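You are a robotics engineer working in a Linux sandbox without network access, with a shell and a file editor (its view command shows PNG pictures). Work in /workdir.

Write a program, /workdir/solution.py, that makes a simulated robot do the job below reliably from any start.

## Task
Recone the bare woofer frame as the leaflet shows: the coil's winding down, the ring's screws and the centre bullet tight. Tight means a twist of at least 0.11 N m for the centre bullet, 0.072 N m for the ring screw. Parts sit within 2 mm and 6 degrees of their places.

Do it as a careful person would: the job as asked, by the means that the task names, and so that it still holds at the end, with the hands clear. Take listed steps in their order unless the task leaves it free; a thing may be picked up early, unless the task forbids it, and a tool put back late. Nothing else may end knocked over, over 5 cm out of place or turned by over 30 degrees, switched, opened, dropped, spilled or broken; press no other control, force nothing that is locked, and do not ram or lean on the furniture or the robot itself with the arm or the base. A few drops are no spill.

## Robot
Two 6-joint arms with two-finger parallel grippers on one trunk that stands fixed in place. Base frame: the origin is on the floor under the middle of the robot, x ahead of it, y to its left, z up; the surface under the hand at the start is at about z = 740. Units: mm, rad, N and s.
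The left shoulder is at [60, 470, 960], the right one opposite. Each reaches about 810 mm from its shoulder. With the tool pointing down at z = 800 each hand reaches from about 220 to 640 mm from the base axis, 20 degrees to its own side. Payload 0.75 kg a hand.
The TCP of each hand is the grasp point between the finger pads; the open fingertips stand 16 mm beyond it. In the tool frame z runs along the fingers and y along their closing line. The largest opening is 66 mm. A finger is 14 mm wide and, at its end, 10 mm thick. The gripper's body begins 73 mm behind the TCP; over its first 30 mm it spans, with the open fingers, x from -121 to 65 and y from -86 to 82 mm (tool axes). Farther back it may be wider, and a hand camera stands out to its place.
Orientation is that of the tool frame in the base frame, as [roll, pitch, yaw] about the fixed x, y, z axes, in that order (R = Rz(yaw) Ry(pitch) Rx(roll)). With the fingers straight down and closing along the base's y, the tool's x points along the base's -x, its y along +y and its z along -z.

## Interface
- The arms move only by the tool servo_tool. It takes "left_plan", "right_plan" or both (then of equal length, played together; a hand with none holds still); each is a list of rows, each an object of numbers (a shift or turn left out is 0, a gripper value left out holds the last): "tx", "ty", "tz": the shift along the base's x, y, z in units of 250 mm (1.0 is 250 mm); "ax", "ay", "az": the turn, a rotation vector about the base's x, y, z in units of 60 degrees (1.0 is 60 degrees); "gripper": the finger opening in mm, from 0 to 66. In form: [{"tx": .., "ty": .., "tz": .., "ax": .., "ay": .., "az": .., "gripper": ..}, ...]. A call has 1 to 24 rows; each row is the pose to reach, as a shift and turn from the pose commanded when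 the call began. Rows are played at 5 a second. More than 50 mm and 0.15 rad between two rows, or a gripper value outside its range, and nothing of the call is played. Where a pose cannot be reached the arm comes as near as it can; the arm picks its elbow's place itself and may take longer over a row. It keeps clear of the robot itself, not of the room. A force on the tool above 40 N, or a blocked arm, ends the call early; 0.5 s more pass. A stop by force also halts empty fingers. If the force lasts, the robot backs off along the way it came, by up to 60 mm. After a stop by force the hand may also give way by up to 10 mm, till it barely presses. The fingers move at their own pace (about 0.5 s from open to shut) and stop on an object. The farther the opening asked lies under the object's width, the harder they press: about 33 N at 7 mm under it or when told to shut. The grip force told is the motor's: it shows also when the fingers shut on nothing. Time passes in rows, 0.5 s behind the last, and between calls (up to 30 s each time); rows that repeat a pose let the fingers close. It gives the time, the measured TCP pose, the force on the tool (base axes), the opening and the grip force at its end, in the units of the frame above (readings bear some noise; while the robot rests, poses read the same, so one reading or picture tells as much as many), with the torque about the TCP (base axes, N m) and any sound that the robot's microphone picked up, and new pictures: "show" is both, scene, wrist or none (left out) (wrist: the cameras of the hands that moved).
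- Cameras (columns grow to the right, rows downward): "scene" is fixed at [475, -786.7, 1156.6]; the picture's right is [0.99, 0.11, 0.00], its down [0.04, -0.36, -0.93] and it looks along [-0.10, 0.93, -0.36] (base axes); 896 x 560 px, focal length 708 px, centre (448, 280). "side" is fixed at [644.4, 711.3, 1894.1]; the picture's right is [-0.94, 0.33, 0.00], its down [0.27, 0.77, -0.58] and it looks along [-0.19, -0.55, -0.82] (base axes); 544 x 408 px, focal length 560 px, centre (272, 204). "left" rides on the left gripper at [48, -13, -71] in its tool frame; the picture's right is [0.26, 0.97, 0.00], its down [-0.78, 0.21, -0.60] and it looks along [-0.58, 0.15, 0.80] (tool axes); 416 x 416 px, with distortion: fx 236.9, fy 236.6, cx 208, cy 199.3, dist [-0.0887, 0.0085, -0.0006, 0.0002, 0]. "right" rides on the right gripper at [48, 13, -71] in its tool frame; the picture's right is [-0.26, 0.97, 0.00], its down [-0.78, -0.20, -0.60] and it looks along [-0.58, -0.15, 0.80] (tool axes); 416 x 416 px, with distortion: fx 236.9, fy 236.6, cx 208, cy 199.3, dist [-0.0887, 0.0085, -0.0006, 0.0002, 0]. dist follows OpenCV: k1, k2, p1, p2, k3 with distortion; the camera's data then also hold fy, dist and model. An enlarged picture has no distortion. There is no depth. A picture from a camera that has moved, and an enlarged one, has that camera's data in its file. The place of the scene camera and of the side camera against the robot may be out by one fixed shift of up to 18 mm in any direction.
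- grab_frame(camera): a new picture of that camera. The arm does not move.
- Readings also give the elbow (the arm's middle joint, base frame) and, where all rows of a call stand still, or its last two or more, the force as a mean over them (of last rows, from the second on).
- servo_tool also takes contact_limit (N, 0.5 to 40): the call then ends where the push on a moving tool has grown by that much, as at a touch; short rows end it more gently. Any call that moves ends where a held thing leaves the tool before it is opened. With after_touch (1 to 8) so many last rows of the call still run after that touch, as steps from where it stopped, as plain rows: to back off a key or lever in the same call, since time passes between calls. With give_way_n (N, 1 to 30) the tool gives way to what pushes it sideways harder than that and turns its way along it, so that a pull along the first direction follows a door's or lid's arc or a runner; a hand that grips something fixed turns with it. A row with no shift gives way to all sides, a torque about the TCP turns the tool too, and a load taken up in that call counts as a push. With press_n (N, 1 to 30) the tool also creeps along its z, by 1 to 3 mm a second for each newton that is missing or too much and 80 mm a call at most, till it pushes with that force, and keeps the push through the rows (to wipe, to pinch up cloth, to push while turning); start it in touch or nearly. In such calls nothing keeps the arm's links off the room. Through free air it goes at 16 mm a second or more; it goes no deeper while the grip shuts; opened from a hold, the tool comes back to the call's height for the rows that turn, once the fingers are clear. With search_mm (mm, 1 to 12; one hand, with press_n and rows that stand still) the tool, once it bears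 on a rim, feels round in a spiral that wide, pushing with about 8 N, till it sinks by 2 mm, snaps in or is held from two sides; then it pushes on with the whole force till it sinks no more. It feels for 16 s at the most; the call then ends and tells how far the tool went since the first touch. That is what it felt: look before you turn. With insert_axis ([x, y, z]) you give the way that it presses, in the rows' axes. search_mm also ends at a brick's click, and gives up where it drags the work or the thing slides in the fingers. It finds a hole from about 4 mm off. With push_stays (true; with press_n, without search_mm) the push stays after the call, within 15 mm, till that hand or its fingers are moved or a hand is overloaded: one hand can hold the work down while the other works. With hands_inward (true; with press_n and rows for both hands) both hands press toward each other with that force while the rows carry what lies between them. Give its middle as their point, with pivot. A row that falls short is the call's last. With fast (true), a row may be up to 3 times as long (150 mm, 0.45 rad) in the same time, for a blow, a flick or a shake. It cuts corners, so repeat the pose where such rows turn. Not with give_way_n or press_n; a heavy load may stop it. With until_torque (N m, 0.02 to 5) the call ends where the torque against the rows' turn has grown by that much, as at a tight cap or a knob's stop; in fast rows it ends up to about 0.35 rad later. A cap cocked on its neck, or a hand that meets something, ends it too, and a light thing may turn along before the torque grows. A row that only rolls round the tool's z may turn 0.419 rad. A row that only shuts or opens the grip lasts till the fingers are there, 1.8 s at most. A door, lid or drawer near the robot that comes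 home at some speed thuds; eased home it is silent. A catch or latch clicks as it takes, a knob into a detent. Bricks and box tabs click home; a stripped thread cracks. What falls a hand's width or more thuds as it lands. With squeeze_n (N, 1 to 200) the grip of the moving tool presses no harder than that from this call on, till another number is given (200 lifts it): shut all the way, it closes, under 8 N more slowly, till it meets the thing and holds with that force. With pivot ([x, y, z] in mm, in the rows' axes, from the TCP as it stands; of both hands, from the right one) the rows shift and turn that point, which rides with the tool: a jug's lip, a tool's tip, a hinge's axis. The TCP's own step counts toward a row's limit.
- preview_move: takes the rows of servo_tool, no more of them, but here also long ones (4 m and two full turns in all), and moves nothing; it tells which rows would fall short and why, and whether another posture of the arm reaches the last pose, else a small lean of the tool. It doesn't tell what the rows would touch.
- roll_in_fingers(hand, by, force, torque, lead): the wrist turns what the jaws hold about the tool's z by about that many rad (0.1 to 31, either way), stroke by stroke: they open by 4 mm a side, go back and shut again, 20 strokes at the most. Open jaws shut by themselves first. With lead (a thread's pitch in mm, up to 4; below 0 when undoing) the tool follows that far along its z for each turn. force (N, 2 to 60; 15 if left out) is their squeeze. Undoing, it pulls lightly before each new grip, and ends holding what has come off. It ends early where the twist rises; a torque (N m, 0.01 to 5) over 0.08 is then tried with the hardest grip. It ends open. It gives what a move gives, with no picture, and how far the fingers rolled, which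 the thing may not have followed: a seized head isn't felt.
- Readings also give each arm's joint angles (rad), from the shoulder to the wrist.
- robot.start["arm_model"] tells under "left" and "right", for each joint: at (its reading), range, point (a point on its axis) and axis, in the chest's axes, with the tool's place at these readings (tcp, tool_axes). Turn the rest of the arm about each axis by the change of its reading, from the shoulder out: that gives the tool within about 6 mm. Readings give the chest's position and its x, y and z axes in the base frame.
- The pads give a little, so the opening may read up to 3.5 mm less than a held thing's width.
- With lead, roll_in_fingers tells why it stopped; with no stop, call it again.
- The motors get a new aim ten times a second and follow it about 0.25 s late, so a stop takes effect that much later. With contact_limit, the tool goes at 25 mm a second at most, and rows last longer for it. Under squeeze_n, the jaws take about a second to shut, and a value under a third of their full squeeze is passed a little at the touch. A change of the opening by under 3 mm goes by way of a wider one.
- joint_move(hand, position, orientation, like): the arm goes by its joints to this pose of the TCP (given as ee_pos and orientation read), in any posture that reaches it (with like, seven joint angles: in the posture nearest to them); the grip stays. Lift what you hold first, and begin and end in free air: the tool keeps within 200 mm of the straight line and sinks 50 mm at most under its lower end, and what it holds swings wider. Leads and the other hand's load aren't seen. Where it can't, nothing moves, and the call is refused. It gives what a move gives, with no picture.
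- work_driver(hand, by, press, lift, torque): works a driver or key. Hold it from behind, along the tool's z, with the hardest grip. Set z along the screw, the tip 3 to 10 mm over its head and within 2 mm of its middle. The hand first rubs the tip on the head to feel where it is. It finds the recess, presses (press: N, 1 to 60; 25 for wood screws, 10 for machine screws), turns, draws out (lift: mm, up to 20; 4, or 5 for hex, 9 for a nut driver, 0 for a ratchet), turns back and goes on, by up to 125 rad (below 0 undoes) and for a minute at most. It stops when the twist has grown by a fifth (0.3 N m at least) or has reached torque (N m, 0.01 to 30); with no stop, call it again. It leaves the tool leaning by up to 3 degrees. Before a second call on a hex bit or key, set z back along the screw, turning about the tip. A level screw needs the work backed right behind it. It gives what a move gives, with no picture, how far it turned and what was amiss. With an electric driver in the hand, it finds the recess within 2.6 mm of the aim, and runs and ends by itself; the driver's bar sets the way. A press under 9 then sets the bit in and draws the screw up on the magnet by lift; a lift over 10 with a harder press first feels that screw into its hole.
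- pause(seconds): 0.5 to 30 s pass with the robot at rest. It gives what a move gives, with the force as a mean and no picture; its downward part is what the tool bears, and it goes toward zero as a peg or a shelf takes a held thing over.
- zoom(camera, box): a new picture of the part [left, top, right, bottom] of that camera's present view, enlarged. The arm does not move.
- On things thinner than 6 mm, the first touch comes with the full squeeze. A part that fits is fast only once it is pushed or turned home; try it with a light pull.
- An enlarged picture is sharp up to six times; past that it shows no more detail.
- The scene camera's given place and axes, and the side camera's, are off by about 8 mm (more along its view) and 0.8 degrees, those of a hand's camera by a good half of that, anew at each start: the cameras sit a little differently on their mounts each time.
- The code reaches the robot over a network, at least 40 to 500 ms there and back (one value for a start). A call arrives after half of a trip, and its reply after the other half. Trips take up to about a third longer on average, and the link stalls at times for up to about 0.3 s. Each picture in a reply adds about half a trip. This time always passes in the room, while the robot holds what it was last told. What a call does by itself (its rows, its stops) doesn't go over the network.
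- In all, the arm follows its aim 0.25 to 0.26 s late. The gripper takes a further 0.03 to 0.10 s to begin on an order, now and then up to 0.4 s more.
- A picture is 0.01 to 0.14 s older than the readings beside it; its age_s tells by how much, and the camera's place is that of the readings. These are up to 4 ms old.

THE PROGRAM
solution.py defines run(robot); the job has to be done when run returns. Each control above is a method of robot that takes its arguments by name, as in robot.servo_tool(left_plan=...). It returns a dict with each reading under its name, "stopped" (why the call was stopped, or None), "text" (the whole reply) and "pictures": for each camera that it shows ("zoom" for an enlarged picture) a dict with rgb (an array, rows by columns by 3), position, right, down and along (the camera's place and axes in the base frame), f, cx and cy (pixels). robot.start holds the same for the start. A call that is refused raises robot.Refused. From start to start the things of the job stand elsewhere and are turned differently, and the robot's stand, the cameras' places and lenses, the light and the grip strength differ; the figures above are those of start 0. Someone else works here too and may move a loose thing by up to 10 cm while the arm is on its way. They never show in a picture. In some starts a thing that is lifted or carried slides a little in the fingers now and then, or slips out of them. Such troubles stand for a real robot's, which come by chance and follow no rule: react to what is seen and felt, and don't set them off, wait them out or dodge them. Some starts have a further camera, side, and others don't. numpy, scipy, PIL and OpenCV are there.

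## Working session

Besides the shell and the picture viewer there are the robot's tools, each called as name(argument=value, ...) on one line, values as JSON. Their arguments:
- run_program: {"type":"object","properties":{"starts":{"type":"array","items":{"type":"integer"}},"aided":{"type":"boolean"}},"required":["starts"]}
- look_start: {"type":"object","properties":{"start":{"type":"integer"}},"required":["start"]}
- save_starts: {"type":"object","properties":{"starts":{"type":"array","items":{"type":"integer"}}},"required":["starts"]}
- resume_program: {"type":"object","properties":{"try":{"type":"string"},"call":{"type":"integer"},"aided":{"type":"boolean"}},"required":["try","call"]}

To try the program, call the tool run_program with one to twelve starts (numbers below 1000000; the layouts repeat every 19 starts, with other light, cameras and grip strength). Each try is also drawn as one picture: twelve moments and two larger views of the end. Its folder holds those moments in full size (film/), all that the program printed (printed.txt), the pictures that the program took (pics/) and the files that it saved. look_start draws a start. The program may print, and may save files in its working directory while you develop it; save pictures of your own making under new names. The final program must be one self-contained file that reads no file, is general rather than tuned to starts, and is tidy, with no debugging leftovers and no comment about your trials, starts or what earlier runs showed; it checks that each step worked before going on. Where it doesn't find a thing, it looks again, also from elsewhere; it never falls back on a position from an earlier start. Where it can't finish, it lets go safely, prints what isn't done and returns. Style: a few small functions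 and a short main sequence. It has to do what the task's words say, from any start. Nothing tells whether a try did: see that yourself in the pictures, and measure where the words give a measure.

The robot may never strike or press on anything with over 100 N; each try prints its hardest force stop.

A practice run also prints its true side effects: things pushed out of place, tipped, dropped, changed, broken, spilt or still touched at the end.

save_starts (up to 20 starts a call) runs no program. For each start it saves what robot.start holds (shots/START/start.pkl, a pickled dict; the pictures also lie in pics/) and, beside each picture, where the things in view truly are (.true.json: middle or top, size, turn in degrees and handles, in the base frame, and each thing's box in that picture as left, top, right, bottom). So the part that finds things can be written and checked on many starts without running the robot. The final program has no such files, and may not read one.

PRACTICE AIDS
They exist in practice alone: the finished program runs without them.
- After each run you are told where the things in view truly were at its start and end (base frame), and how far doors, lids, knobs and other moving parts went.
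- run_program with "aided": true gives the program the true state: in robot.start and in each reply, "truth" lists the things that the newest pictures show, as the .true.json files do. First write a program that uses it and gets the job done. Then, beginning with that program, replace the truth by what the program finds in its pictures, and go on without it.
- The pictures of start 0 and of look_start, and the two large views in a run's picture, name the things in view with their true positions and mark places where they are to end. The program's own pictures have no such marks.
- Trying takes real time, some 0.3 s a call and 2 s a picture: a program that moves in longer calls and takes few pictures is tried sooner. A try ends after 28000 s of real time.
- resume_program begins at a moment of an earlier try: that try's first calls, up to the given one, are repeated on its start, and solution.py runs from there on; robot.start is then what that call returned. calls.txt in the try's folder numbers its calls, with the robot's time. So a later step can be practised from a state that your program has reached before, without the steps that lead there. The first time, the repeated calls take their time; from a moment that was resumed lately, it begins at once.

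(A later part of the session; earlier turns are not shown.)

```bash
cd /workdir && cat dev/trace.py dev/aid.py dev/rec.py dev/e20.py dev/e21.py
```

```text
def true_of(R,shape):
    return [t for t in R.last.get('truth',[]) if NAMES.get(t['name']) is shape or (shape is RINGED_FRAME and NAMES.get(t['name']) is FRAME)]
def short(t): return f"{t['centre']} y{t['yaw']:.0f} t{t.get('tilt',0)}"
def truth_now(R,camera='scene'):
    T={}
    for t in R.grab_frame(camera=camera).get('truth',[]):
        if t['name'] in NAMES: T.setdefault(NAMES[t['name']].name,[]).append(t)
    return T
def told(p): return f"{p.shape.name} {p.middle().round(1)} t{np.degrees(np.arccos(np.clip(p.at[2,2],-1,1))):.0f}" if p else 'None'
_refit=refit
def refit(part,views,spread,reaches=(4,2,1,.5),least=.4,axes=np.eye(3)):
    was=part.at; q=_refit(part,views,spread,reaches,least,axes); g=gap(was,part.at); who=sys._getframe(1).f_code.co_name
    if who=='settle': who=sys._getframe(2).f_code.co_name.replace('<listcomp>','recognise')+'/s'
    if least>.1 and who not in('sight','sight/s'):
        T=true_of(views[0].arm.robot,part.shape) if not who.startswith('find') else []
        t=min(T,key=lambda t:norm(t['centre']-part.middle())) if T else None
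        say('  fit',who,part.shape.name,[v.call for v in views][-3:],g[:3],np.degrees(g[3:]).round(1),round(q,2),'at',part.middle().round(1),*(['true',short(t)] if t else []))
        if not who.startswith('find'):
            for v in views: TAGS.append((f'{who} {part.shape.name}{"+" if part.shape is RINGED_FRAME else ""} {q:.2f}',v.call,part.at))
    return q
_vi=View.__init__
def _init(s,arm,*a,**k): _vi(s,arm,*a,**k); s.call=len(arm.robot.log)-1
View.__init__=_init
_c=Arm.correct
def _correct(a,goal,sink,*p,**k):
    r=_c(a,goal,sink,*p,**k); g=gap(goal,a.tool()); say('      c',sys._getframe(1).f_code.co_name[0],len(a.robot.log)-1,g[:3],round(np.degrees(norm(g[3:])),1),a.force); return r
Arm.correct=_correct
_n=Arm.note
def _note(a,r):
    _n(a,r); x=[l for l in r.get('text','').split('\n') if not l.startswith(('left_','right_','clock','chest','left joints','right joints','stops so','truth'))]
    if x and hasattr(a,'mount'): say('    !!',len(a.robot.log)-1,[l[:150] for l in x])
    if time.time()-G['t0']>G.get('limit',4500): say('TIME UP'); raise SystemExit
    return r
Arm.note=_note
_g=Arm.grip
def _grip(a,o,**k):
    r=_g(a,o,**k)
    if o==0: say('    grip',len(a.robot.log)-1,a.opening,r[a.name+'_finger_force'])
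    return r
Arm.grip=_grip
def traced(name,show):
    f=globals()[name]
    def g(*a,**k):
        R=G['R']; say('>',name,len(R.log),'t',R.last['clock'],'w',round(time.time()-G['t0']),'cpu',round(time.process_time()),*[x.name if isinstance(x,(Shape,Arm)) else told(x) if isinstance(x,Part) else x.round() for x in a if isinstance(x,(Shape,Arm,Part)) or getattr(x,'shape',0)==(3,)])
        try: r=f(*a,**k)
        except Trouble as t: say('< TROUBLE',name,t); raise
        if show: say('<',name,show(r,*a))
        return r
    globals()[name]=g
traced('plan',lambda r,*a:f"{r[0].name} {told(r[1])} tilt {np.degrees(np.arccos(-r[2][2,2])):.0f} span {r[0].span(r[1].at@r[2]):.0f} place {told(r[3]) if isinstance(r[3],Part) else r[3]}")
traced('lower',lambda r,*a:round(r,2))
traced('survey',lambda r,room:[(p.shape.name,p.middle().round().tolist()) for p in room.parts]+[np.round(room.fixtures[:1]).tolist(),room.leaflet[1].min(),len(room.free)])
traced('calibrate',lambda r,room,*a:[np.round([np.median(abs(e.misses(room.woofer.at,a.error))) for e in a.sightings],1).tolist() for a in room.arms])
traced('take_stance',lambda r,*a:f"{r[0].name} z {placed(r[1],[0,0,16])[2]:.1f} sweep {r[2]:.1f} span {r[0].span(r[0].tool()):.0f} tilt {np.degrees(np.arccos(min(1,-r[0].tool()[2,2]))):.0f}")
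for _name in('sighted','examine'): traced(_name,lambda r,*a:told(r))
for _name in('pick','insert','tighten','set_down','find_frame','gather','draw_near'): traced(_name,None)
_roll=roll
def roll(arm,angle,opening,*p,**k):
    r=_roll(arm,angle,opening,*p,**k); T=arm.tool()
    say('    roll',len(arm.robot.log)-1,round(angle,2),round(r,3),k,'tw %.2f'%(np.array(arm.reply[arm.name+'_moment'])@T[:3,2]),'STOP'*bool(arm.reply['stopped']),placed(T,[0,0,16]),arm.force,arm.opening); return r
_ri=Room.__init__
def _rinit(s,r): G['room']=s; _ri(s,r)
Room.__init__=_rinit
def recorded(robot,job):
    R=G['R']=Rec(robot); G['t0']=time.time()
    try: job(R)
    except SystemExit: print('TIME UP')
    finally: say('END t',R.last['clock'],'w',round(time.time()-G['t0'])); finish(R,G['room'])
_h=Arm.hover
def _hover(a,goal,*p,**k):
    m=gap(goal,a.tool())[:3]; n=len(a.robot.log); _h(a,goal,*p,**k); g=gap(goal,a.tool()); say('      h',n,len(a.robot.log)-n,m,'->',g[:3],round(np.degrees(norm(g[3:])),1),(a.lag*1000).round()[:5])
Arm.hover=_hover
NAMES={'bare woofer frame':FRAME,'voice coil':COIL,'spider ring':SPIDER,'paper cone':CONE,'clamp ring':RING,'ring screw':SCREW,'centre bullet':BULLET}
def true_things(T):
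    parts=[];fixtures=[];frame=None;leaflet=([0],[900])
    for t in T:
        c=np.array(t['centre'],float)
        if t['name'] in NAMES:
            sh=NAMES[t['name']]; p=Part(sh,pose(c-[0,0,sh.height/2],about_z(np.radians(t['yaw']+(45 if sh is FRAME else 0))))); p.tilt=t.get('tilt',0)
            if sh is FRAME: frame=p
            else: parts.append(p)
        if t['name']=='electric cross screwdriver':
            x,y=c[:2]; y-=44; fixtures=[(x, y + 44, 32, 967), (x, y - 43, 20, 938)] + [(x, y + along, 38, 798) for along in np.linspace(-70, 70, 5)]
        if t['name']=='leaflet':
            d=level(np.radians(t['yaw'])); n=level(np.radians(t['yaw']-90)); e=[c+n*t['size'][1]/2+s*210*d for s in(1,-1)]
            leaflet=([e[0][1]-41,e[0][1]-40,e[1][1]+40,e[1][1]+41],[900,e[0][0],e[1][0],900])
    return frame,parts,fixtures,leaflet
import pickle, time, sys, os
np.set_printoptions(precision=2,suppress=True,linewidth=200)
class Rec:
    def __init__(s,robot):
        s.r=robot; s.log=[('start',{},s.strip(robot.start))]; s.start=robot.start; s.Refused=robot.Refused; s.last=dict(robot.start)
    def strip(s,r):
        d=dict(r)
        if 'pictures' in d: d['pictures']={c:dict({k:v for k,v in p.items() if k!='rgb'},**({'jpg':cv2.imencode('.jpg',p['rgb'][...,::-1],[cv2.IMWRITE_JPEG_QUALITY,94,cv2.IMWRITE_JPEG_SAMPLING_FACTOR,cv2.IMWRITE_JPEG_SAMPLING_FACTOR_444])[1].tobytes()} if c=='zoom' else {})) for c,p in d['pictures'].items()}
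        return d
    def __getattr__(s,n):
        def f(**k):
            t=time.time(); r=getattr(s.r,n)(**k); s.log.append((n,k,dict(s.strip(r),wall=(t,time.time(),time.process_time())))); s.last.update(r); return r
        return f
OUT=open('out.txt','w',buffering=1); TAGS=[]; G={}
def say(*a): OUT.write(' '.join(str(x) for x in a)+'\n')
def finish(R,room):
    pickle.dump(R.log,open('log.pkl','wb')); pickle.dump(TAGS,open('tags.pkl','wb'))
    pickle.dump(([a.error for a in room.arms],room.woofer.at if room.woofer else None),open('cal.pkl','wb'))
# the full job, traced; with aid, the truth is logged after some strokes
def near_state(room,arm,why):
    T=truth_now(G['R'],room.other(arm).name); c=arm.tool()[:3,3]; F=T.get('frame',[None])[0]
    S=[t for t in T.get('screw',[])+T.get('bullet',[]) if norm((t['centre']-c)[:2])<14 and t['centre'][2]>790]
    say('   ST',why,[short(t) for t in S+[F] if t],[(t['yaw']-F['yaw'])%360 for t in S if F])
_stroke=stroke
def stroke(arm,part,*a):
    r=_stroke(arm,part,*a); why=f'turned {part.turned:.2f} held {r[0]}'
    if 'truth' in G['R'].start: near_state(G['room'],arm,why)
    else: say('   ST',why,[],[])
    return r
_run=run
def run(robot): recorded(robot,_run)
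# descent controllers, in free air over the frame
def job(R):
    room=Room(R); room.woofer,room.parts,room.fixtures,room.leaflet=true_things(pickle.load(open('/workdir/dev/layouts.pkl','rb'))[min(range(19),key=lambda k:norm(np.array([t for t in LAY[k] if t['name']=='bare woofer frame'][0]['centre'])-[t for t in R.start['truth'] if t['name']=='bare woofer frame'][0]['centre']))])
    rng=np.random.default_rng(int(abs(R.start['left_ee_pos'][0])*100)); D=[]
    for arm in room.arms:
        for rep in range(3):
            spot=placed(room.woofer.at,INSERTS[rng.integers(4)]*rng.integers(2)+105*UP); O=[]
            for _ in range(60):
                T=pose(spot,hand_down(rng.uniform(-3.14,3.14),rng.uniform(0,.4)))
                c=max(arm.awkwardness(T),arm.awkwardness(shifted(T,55*UP)))+room.crowding(hand_points(arm,T,20),room.posts([room.woofer])); O.append((c+rng.random()*.05,T))
            c,Gl=min(O,key=lambda o:o[0])
            if c>.8: continue
            travel(arm,room,shifted(Gl,60*UP))
            for v in rng.permutation(list('0ABCDF')):
                gain=rng.choice([.35,.6,.85]); P=[]; rec=lambda:P.append(np.r_[gap(Gl,arm.tool()),arm.lag,arm.q])
                if v=='0':
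                    arm.move(shifted(Gl,14*UP),pace=15); rec()
                    for count in range(14):
                        miss=gap(arm.tool(),shifted(Gl,2*UP))
                        if norm(miss[:2])<.4+.1*max(0,count-6) and miss[2]>-.6 or miss[2]>1: break
                        arm.correct(shifted(Gl,2*UP),-.5*miss[2]*(miss[2]<-.6)); rec()
                    while P[-1][2]>1: arm.correct(Gl,2.5,gain=.3); rec()
                else:
                    s,n={'A':(8,5),'B':(12,4),'C':(5,6),'D':(6,5),'F':(8,5)}[v]; arm.move(shifted(Gl,(s*n-2)*UP),pace=15); rec(); led=np.zeros(6)
                    for left in range(n,0,-1):
                        miss=gap(arm.tool(),Gl); sink=-miss[2]/left
                        if v=='D': arm.correct(Gl,sink,gain=gain)
                        else:
                            step=miss*[gain,gain,1/left,.3,.3,.3]
                            if v=='F':
                                tr=np.linalg.solve(jacobian(arm.q),step); new=lead(tr*4)*[1,0,0,1,0,0]*.7; step=step+jacobian(arm.q)@(new-led); led=new
                            arm.play([step/2,step])
                        rec()
                D.append((v,gain,heading(Gl[:3,3]-arm.shoulder),arm.span(Gl),np.array(P))); say(v,gain,P[-1][:3])
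                arm.move(shifted(Gl,60*UP))
    pickle.dump(D,open('D.pkl','wb'))
LAY=pickle.load(open('/workdir/dev/layouts.pkl','rb'))
def run(robot): recorded(robot,job)
```

```bash
cd /workdir && cat dev/mock.py dev/lib.py dev/sh2.py dev/q48.py dev/light.py; ls; ls dev | tr '\n' ' '
```

```text
# kinematic dry run of the whole program with vision replaced by the truth
import sys,pickle,glob,time
for f in sorted(glob.glob('/workdir/src/*.py'))+['/workdir/dev/aid.py']: exec(compile(open(f).read(),f,'exec'))
np.set_printoptions(precision=2,suppress=True,linewidth=200)
LAY=pickle.load(open('/workdir/dev/layouts.pkl','rb'))
class Mock:
    Refused=KeyError
    def __init__(s,k):
        s.start=pickle.load(open(f'/workdir/shots/{k}/start.pkl','rb')); s.r=dict(s.start); s.clock=0; s.calls=0; s.worst=(0,''); s.span=0; s.turned=0; s.q={}
        s.T={n:pose(s.r[n+'_ee_pos'],Rotation.from_euler('xyz',s.r[n+'_orientation']).as_matrix()) for n in('left','right')}
        for n in s.T: s.r[n+'_wrist_force']=[0,0,0]; s.r[n+'_moment']=np.zeros(3)
        s.frame,s.parts,s.fix,s.leaf=true_things(LAY[k])
    def out(s,stopped=None):
        for a in ROOM.arms:
            n=a.name; qc=backward(shifted(s.T[n],-a.shoulder)); q=s.q[n]=np.clip(s.q.get(n,qc),qc-LEAD_UP,qc+LEAD_DOWN); T=shifted(forward(q),a.shoulder)
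            w=np.linalg.solve(jacobian(q).T,np.r_[-(qc-q)[:5]/JOINT_GIVE[:5],0]); s.r[n+'_wrist_force']=w[:3]*1000; s.r[n+'_moment']=w[3:]+np.cross(HAND*T[:3,2],w[:3])
            s.r[n+'_ee_pos']=T[:3,3].copy(); s.r[n+'_orientation']=Rotation.from_matrix(T[:3,:3]).as_euler('xyz')
        s.calls+=1; return dict(s.r,stopped=stopped)
    def joint_move(s,**k): s.T[k['hand']]=pose(k['position'],Rotation.from_euler('xyz',k['orientation']).as_matrix()); return s.out()
    def servo_tool(s,**k):
        n='left' if 'left_plan' in k else 'right'; rows=k[n+'_plan']; assert 0<len(rows)<=24; T0=P=s.T[n]; s.clock+=.2*len(rows)+.8; a=[a for a in ROOM.arms if a.name==n][0]
        if 'until_torque' in k and s.turned>3: return s.out('torque')
        for r in rows:
            T=nudged(T0,np.array([r[x] for x in('tx','ty','tz','ax','ay','az')])*ROW_UNITS); g=gap(P,T)
            pure=norm(np.cross(g[3:],P[:3,2]))<1e-3 and norm(g[:3])<1e-6
            assert norm(g[:3])<=50 and norm(g[3:])<=(.419 if pure else .15),(g,sys._getframe(2).f_code.co_name); P=T
            if 'until_torque' in k: s.turned+=norm(g[3:])
            if 'gripper' in r: s.r[n+'_gripper_width']=r['gripper'] or WIDTH[0]-.7
            s.span=max(s.span,a.span(T)); qc=backward(shifted(T,-a.shoulder)); s.q[n]=np.clip(s.q.get(n,qc),qc-LEAD_UP,qc+LEAD_DOWN)
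            if r is rows[-1] or len(rows)>3:
                posts=np.array(s.fix+[p.post() for p in s.parts if p is not CUR[0] and p.at is not None]+([s.frame.post()] if norm(T[:2,3]-s.frame.at[:2,3])>110 or T[2,3]>880 else []))
                pts=hand_points(a,T,s.r[n+'_gripper_width']); keep=ROOM.leaflet; ROOM.leaflet=s.leaf
                c=ROOM.crowding(pts,posts,10); ROOM.leaflet=keep
                if c>s.worst[0]: s.worst=(round(c,2),CUR[0] and CUR[0].shape.name,[f.f_code.co_name for f in(sys._getframe(3),sys._getframe(4))],T[:3,3].round())
        s.T[n]=P; return s.out()
class View:
    def __init__(s,arm,box): s.arm=arm; arm.robot.clock+=.5
    def blank(s,p): pass
def refit(part,*a,**k): return 1.
settle=refit
def hole_angle(*a): return 0.
def upend(*a): return False
SIGHTS=[]
def sight(arm,room): SIGHTS.append(arm.name[0])
def adjust(*a): pass
_cal=calibrate
def calibrate(room,n,d):
    try: _cal(room,n,d)
    except Trouble as t: assert 'agree' in str(t),t
def find(shape,views,count=1,**k): return [Part(FRAME,R.frame.at)] if shape is FRAME else [p for p in R.parts if p.shape is shape and p.at[2,2]>.9][:count]
def spots(views,shape,fallen=False): return [np.r_[p.middle()[:2],BENCH] for p in R.parts if p.shape is shape and p not in ROOM.parts]
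def recognise(shape,poses,views,sunk=0):
    P=[p for p in R.parts if p.shape is shape and norm((p.middle()-poses[0][:3,3])[:2])<10]; return P[0] if P else None
def find_drivers(v): return R.fix
def find_leaflet(v): return R.leaf
def find_free_spots(v):
    S=PLAN[60:190:25, 180:570:25].reshape(-1,3)+BENCH*UP; posts=np.array(R.fix+[p.post() for p in R.parts+[R.frame]])
    return [s for s in S if (np.hypot(*(s[:2]-posts[:,:2]).T)-posts[:,2]).min()>40]
WIDTH=[0];CUR=[None]
_room=Room.__init__
def _ri(s,r):
    global ROOM; ROOM=s; _room(s,r)
Room.__init__=_ri
_plan=plan
def plan(room,parts,places):
    arm,part,grip,w=_plan(room,parts,places); WIDTH[0]=part.shape.width; CUR[0]=part
    c=easiest(arm,room,part,grip)[0]; c2=easiest(arm,room,w if isinstance(w,Part) else Part(part.shape,room.woofer.at@places[w]),grip,parts)[0]
    O.append(f"{part.shape.name[:3]}{'_'*int(part.at[2,2]<.9)} {arm.name[0]} t{np.degrees(np.arccos(-grip[2,2])):.0f} {c:.1f}+{c2:.1f}{' RELAY'*isinstance(w,Part)}"); return arm,part,grip,w
_pick=pick
def pick(arm,room,part,grip): _pick(arm,room,part,grip); R.parts.remove(part)
_sd=set_down
def set_down(arm,room,part): CUR[0]=part; _sd(arm,room,part); R.parts.append(part)
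_ts=take_stance
def take_stance(room,part):
    WIDTH[0]=part.shape.width; R.turned=0; R.end=part.shape.thread
    arm,tool,sweep=_ts(room,part); O.append(f"[{arm.name[0]} {sweep:.1f} t{np.degrees(np.arccos(min(1,-arm.tool()[2,2]))):.0f} s{arm.span(arm.tool()):.0f}]"); return arm,tool,sweep
_dn=draw_near
def draw_near(room,part): WIDTH[0]=RING.width; was=room.woofer.at; _dn(room,part); R.frame.at=room.woofer.at; WIDTH[0]=part.shape.width; O.append(f'DRAW {norm(gap(was,room.woofer.at)[:3]):.0f}')
def lower(arm,goal,till=-3): arm.glide(goal,1); return 0.
def topple(R,k):
    rng=np.random.default_rng(k)
    for sh in TOPPLE:
        p=[p for p in R.parts if p.shape is SH[sh]][rng.integers(4 if sh=='screw' else 1)]; p.at=list(p.shape.resting(np.r_[p.middle()[:2],BENCH],24))[1+rng.integers(24)]
SH={s.name:s for s in(COIL,SCREW,BULLET)}; TOPPLE=[a for a in sys.argv[1:] if a in SH]
for k in [int(a) for a in sys.argv[1:] if a not in SH]:
    R=Mock(k%19); O=[]; SIGHTS.clear(); t0=time.time(); CUR[0]=None; topple(R,k); run(R)
    print(k,' | '.join(O),'\n    sim',round(R.clock),'calls',R.calls,'sights',len(SIGHTS),'span',round(R.span),'worst',R.worst,'cpu',round(time.time()-t0),flush=True)
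# offline use of the library
import sys,pickle,glob,json; sys.path.insert(0,'/workdir/dev'); sys.path.insert(0,'/workdir')
for f in sorted(glob.glob('/workdir/src/[a-y]_*.py'))+['/workdir/dev/aid.py']: exec(compile(open(f).read(),f,'exec'))
from load import load
from mont import mont
np.set_printoptions(precision=2,suppress=True,linewidth=200)
SH={s.name:s for s in(FRAME,COIL,SPIDER,CONE,RING,SCREW,BULLET)}; SH['frame+']=RINGED_FRAME
class Fake:
    def __init__(s,log):
        s.start=dict(log[0][2]); s.start['pictures']={c:dict(p,rgb=np.zeros((416,416,3),np.uint8)) for c,p in s.start['pictures'].items()}
    def zoom(s,**k): return {'pictures':{'zoom':s.next}}
def truth(log,name): return [t for t in log[0][2]['truth'] if name in t['name']]
def draw(v,shape=None,at=None,k=2,edges=True):
    im=cv2.resize(v.rgb,None,fx=k,fy=k,interpolation=cv2.INTER_CUBIC); m=cv2.resize(np.isnan(v.colours[...,0]).astype(np.uint8),None,fx=k,fy=k)
    cv2.drawContours(im,cv2.findContours(m,0,1)[0],-1,(255,0,255),1)
    if shape is not None:
        P,_,_=shape.outline((inv(at)@v.camera())[:3,3])
        for u in v.pixels(placed(at,P)): cv2.circle(im,tuple(np.round((u+.5)*k-.5).astype(int).tolist()),1,(0,255,255),-1)
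        if edges:
            for u in Edges(v,Part(shape,at),at,.5).found: cv2.circle(im,tuple(np.round((u+.5)*k-.5).astype(int).tolist()),1,(255,0,0),-1)
    return im
class Views(dict):
    def __missing__(s,c):
        p=s.P[c]; p['rgb']=cv2.imdecode(np.frombuffer(p['jpg'],np.uint8),1)[...,::-1].copy(); s.R.next=p; a=s.arms[p['cam']]; a.note(p['read']); v=View(a,[0]*4); v.call=c; v.opening=a.opening; v.read=p['read']; s[c]=v; return v
from PIL import Image
def session(run):
    run=run if '/' in run else '/workdir/runs/'+run
    log,P=load(run); R=Fake(log); arms={n:Arm(R,n) for n in('left','right')}; err,F=pickle.load(open(run+'/cal.pkl','rb'))
    arms['left'].error,arms['right'].error=err
    V=Views(); V.R=R; V.arms=arms; V.P={p['call']:p for p in P if p['cam'] in arms and 'dist' not in p}
    try: tags=pickle.load(open(run+'/tags.pkl','rb'))
    except Exception: tags=[]
    return log,arms,F,V,tags
# sh2.py run:call[,call] ... : montage of views with their last tagged outline
exec(open('/workdir/dev/lib.py').read())
ims=[]
for item in sys.argv[1:]:
    run,calls=item.split(':'); log,arms,F,V,tags=session(run)
    for c in map(int,calls.split(',')):
        T=[t for t in tags if t[1]==c] or [('- -',c,None)]; t,_,at=T[-1]
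        im=draw(V[c],SH[t.split()[1]] if at is not None else None,at,1); cv2.putText(im,f'{run[9:]} {t} {c}',(3,14),0,.5,(255,255,0)); ims.append(im)
mont(ims,'v/a.png',min(4,len(ims)),416)
# q48 run a b: per call tool pos, span, joints, force
exec(open('/workdir/dev/lib.py').read())
run=sys.argv[1]; log,arms,F,V,tags=session(run)
for c in range(int(sys.argv[2]),int(sys.argv[3])):
    n,k,r=log[c]
    if n in('zoom','grab_frame'): continue
    a=arms['left' if 'left_plan' in k or k.get('hand')=='left' else 'right']; a.note(r); rows=k.get(a.name+'_plan',[{}]); last=np.array([rows[-1].get(x,0) for x in('tx','ty','tz','ax','ay','az')])*ROW_UNITS
    T=a.tool(); Rz=about_z(a.q[0])
    print(c,a.name[0],len(rows),(last[:3]@Rz).round(1),'|',T[:3,3].round(1),'span',round(a.span(T)),'q',a.q.round(2),'lag',(a.lag*1000).round().astype(int)[:5],'F',(a.force@Rz).round().astype(int),a.opening,'STOP'*bool(r['stopped']))
exec(open('/workdir/dev/lib.py').read())
S=pickle.load(open('/workdir/dev/steel3.pkl','rb'))
class LV(View):
    def __init__(v,s):
        v.f,v.middle,v.cam,v.tool=s['f'],s['middle'],s['cam'],s['tool']; v.rgb=cv2.imdecode(np.frombuffer(s['jpg'],np.uint8),1)[...,::-1].copy()
        v.colours=np.log(cv2.GaussianBlur(v.rgb.astype(np.float32),(0,0),.7)+10)
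        for side in(-1,1): v.blank(placed(v.tool,finger_points(s['opening'],side)))
    def camera(v,error=None): return v.cam
view=LV
__pycache__
build.sh
dev
mont.py
pics
runs
shots
solution.py
src
src_026
src_028
src_029
src_030
start0
v
aid.py base.py cal.pkl cal.py cal2.py cal3.py common.py e1.py e10.py e11.py e12.py e13.py e14.py e15.py e16.py e17.py e18.py e19.py e2.py e20.py e21.py e3.py e4.py e5.py e6.py e7.py e8.py e9.py geo.py h1.py h2.py jl.py kin.py layouts.pkl lib.py light.py load.py mkset.py mkset2.py mkset3.py mock.py p5.py play.py play2.py play3.py plot.py q1.py q10.py q11.py q12.py q13.py q14.py q15.py q16.py q17.py q18.py q19.py q2.py q20.py q21.py q22.py q23.py q24.py q25.py q26.py q27.py q28.py q29.py q3.py q30.py q31.py q32.py q33.py q34.py q35.py q36.py q37.py q38.py q39.py q4.py q40.py q41.py q42.py q43.py q44.py q45.py q46.py q47.py q48.py q49.py q5.py q50.py q51.py q52.py q6.py q7.py q8.py q9.py rec.py sh2.py show.py sk.py st.py steel.pkl steel2.pkl steel3.pkl sv.py t1.py trace.py var1.py 
```

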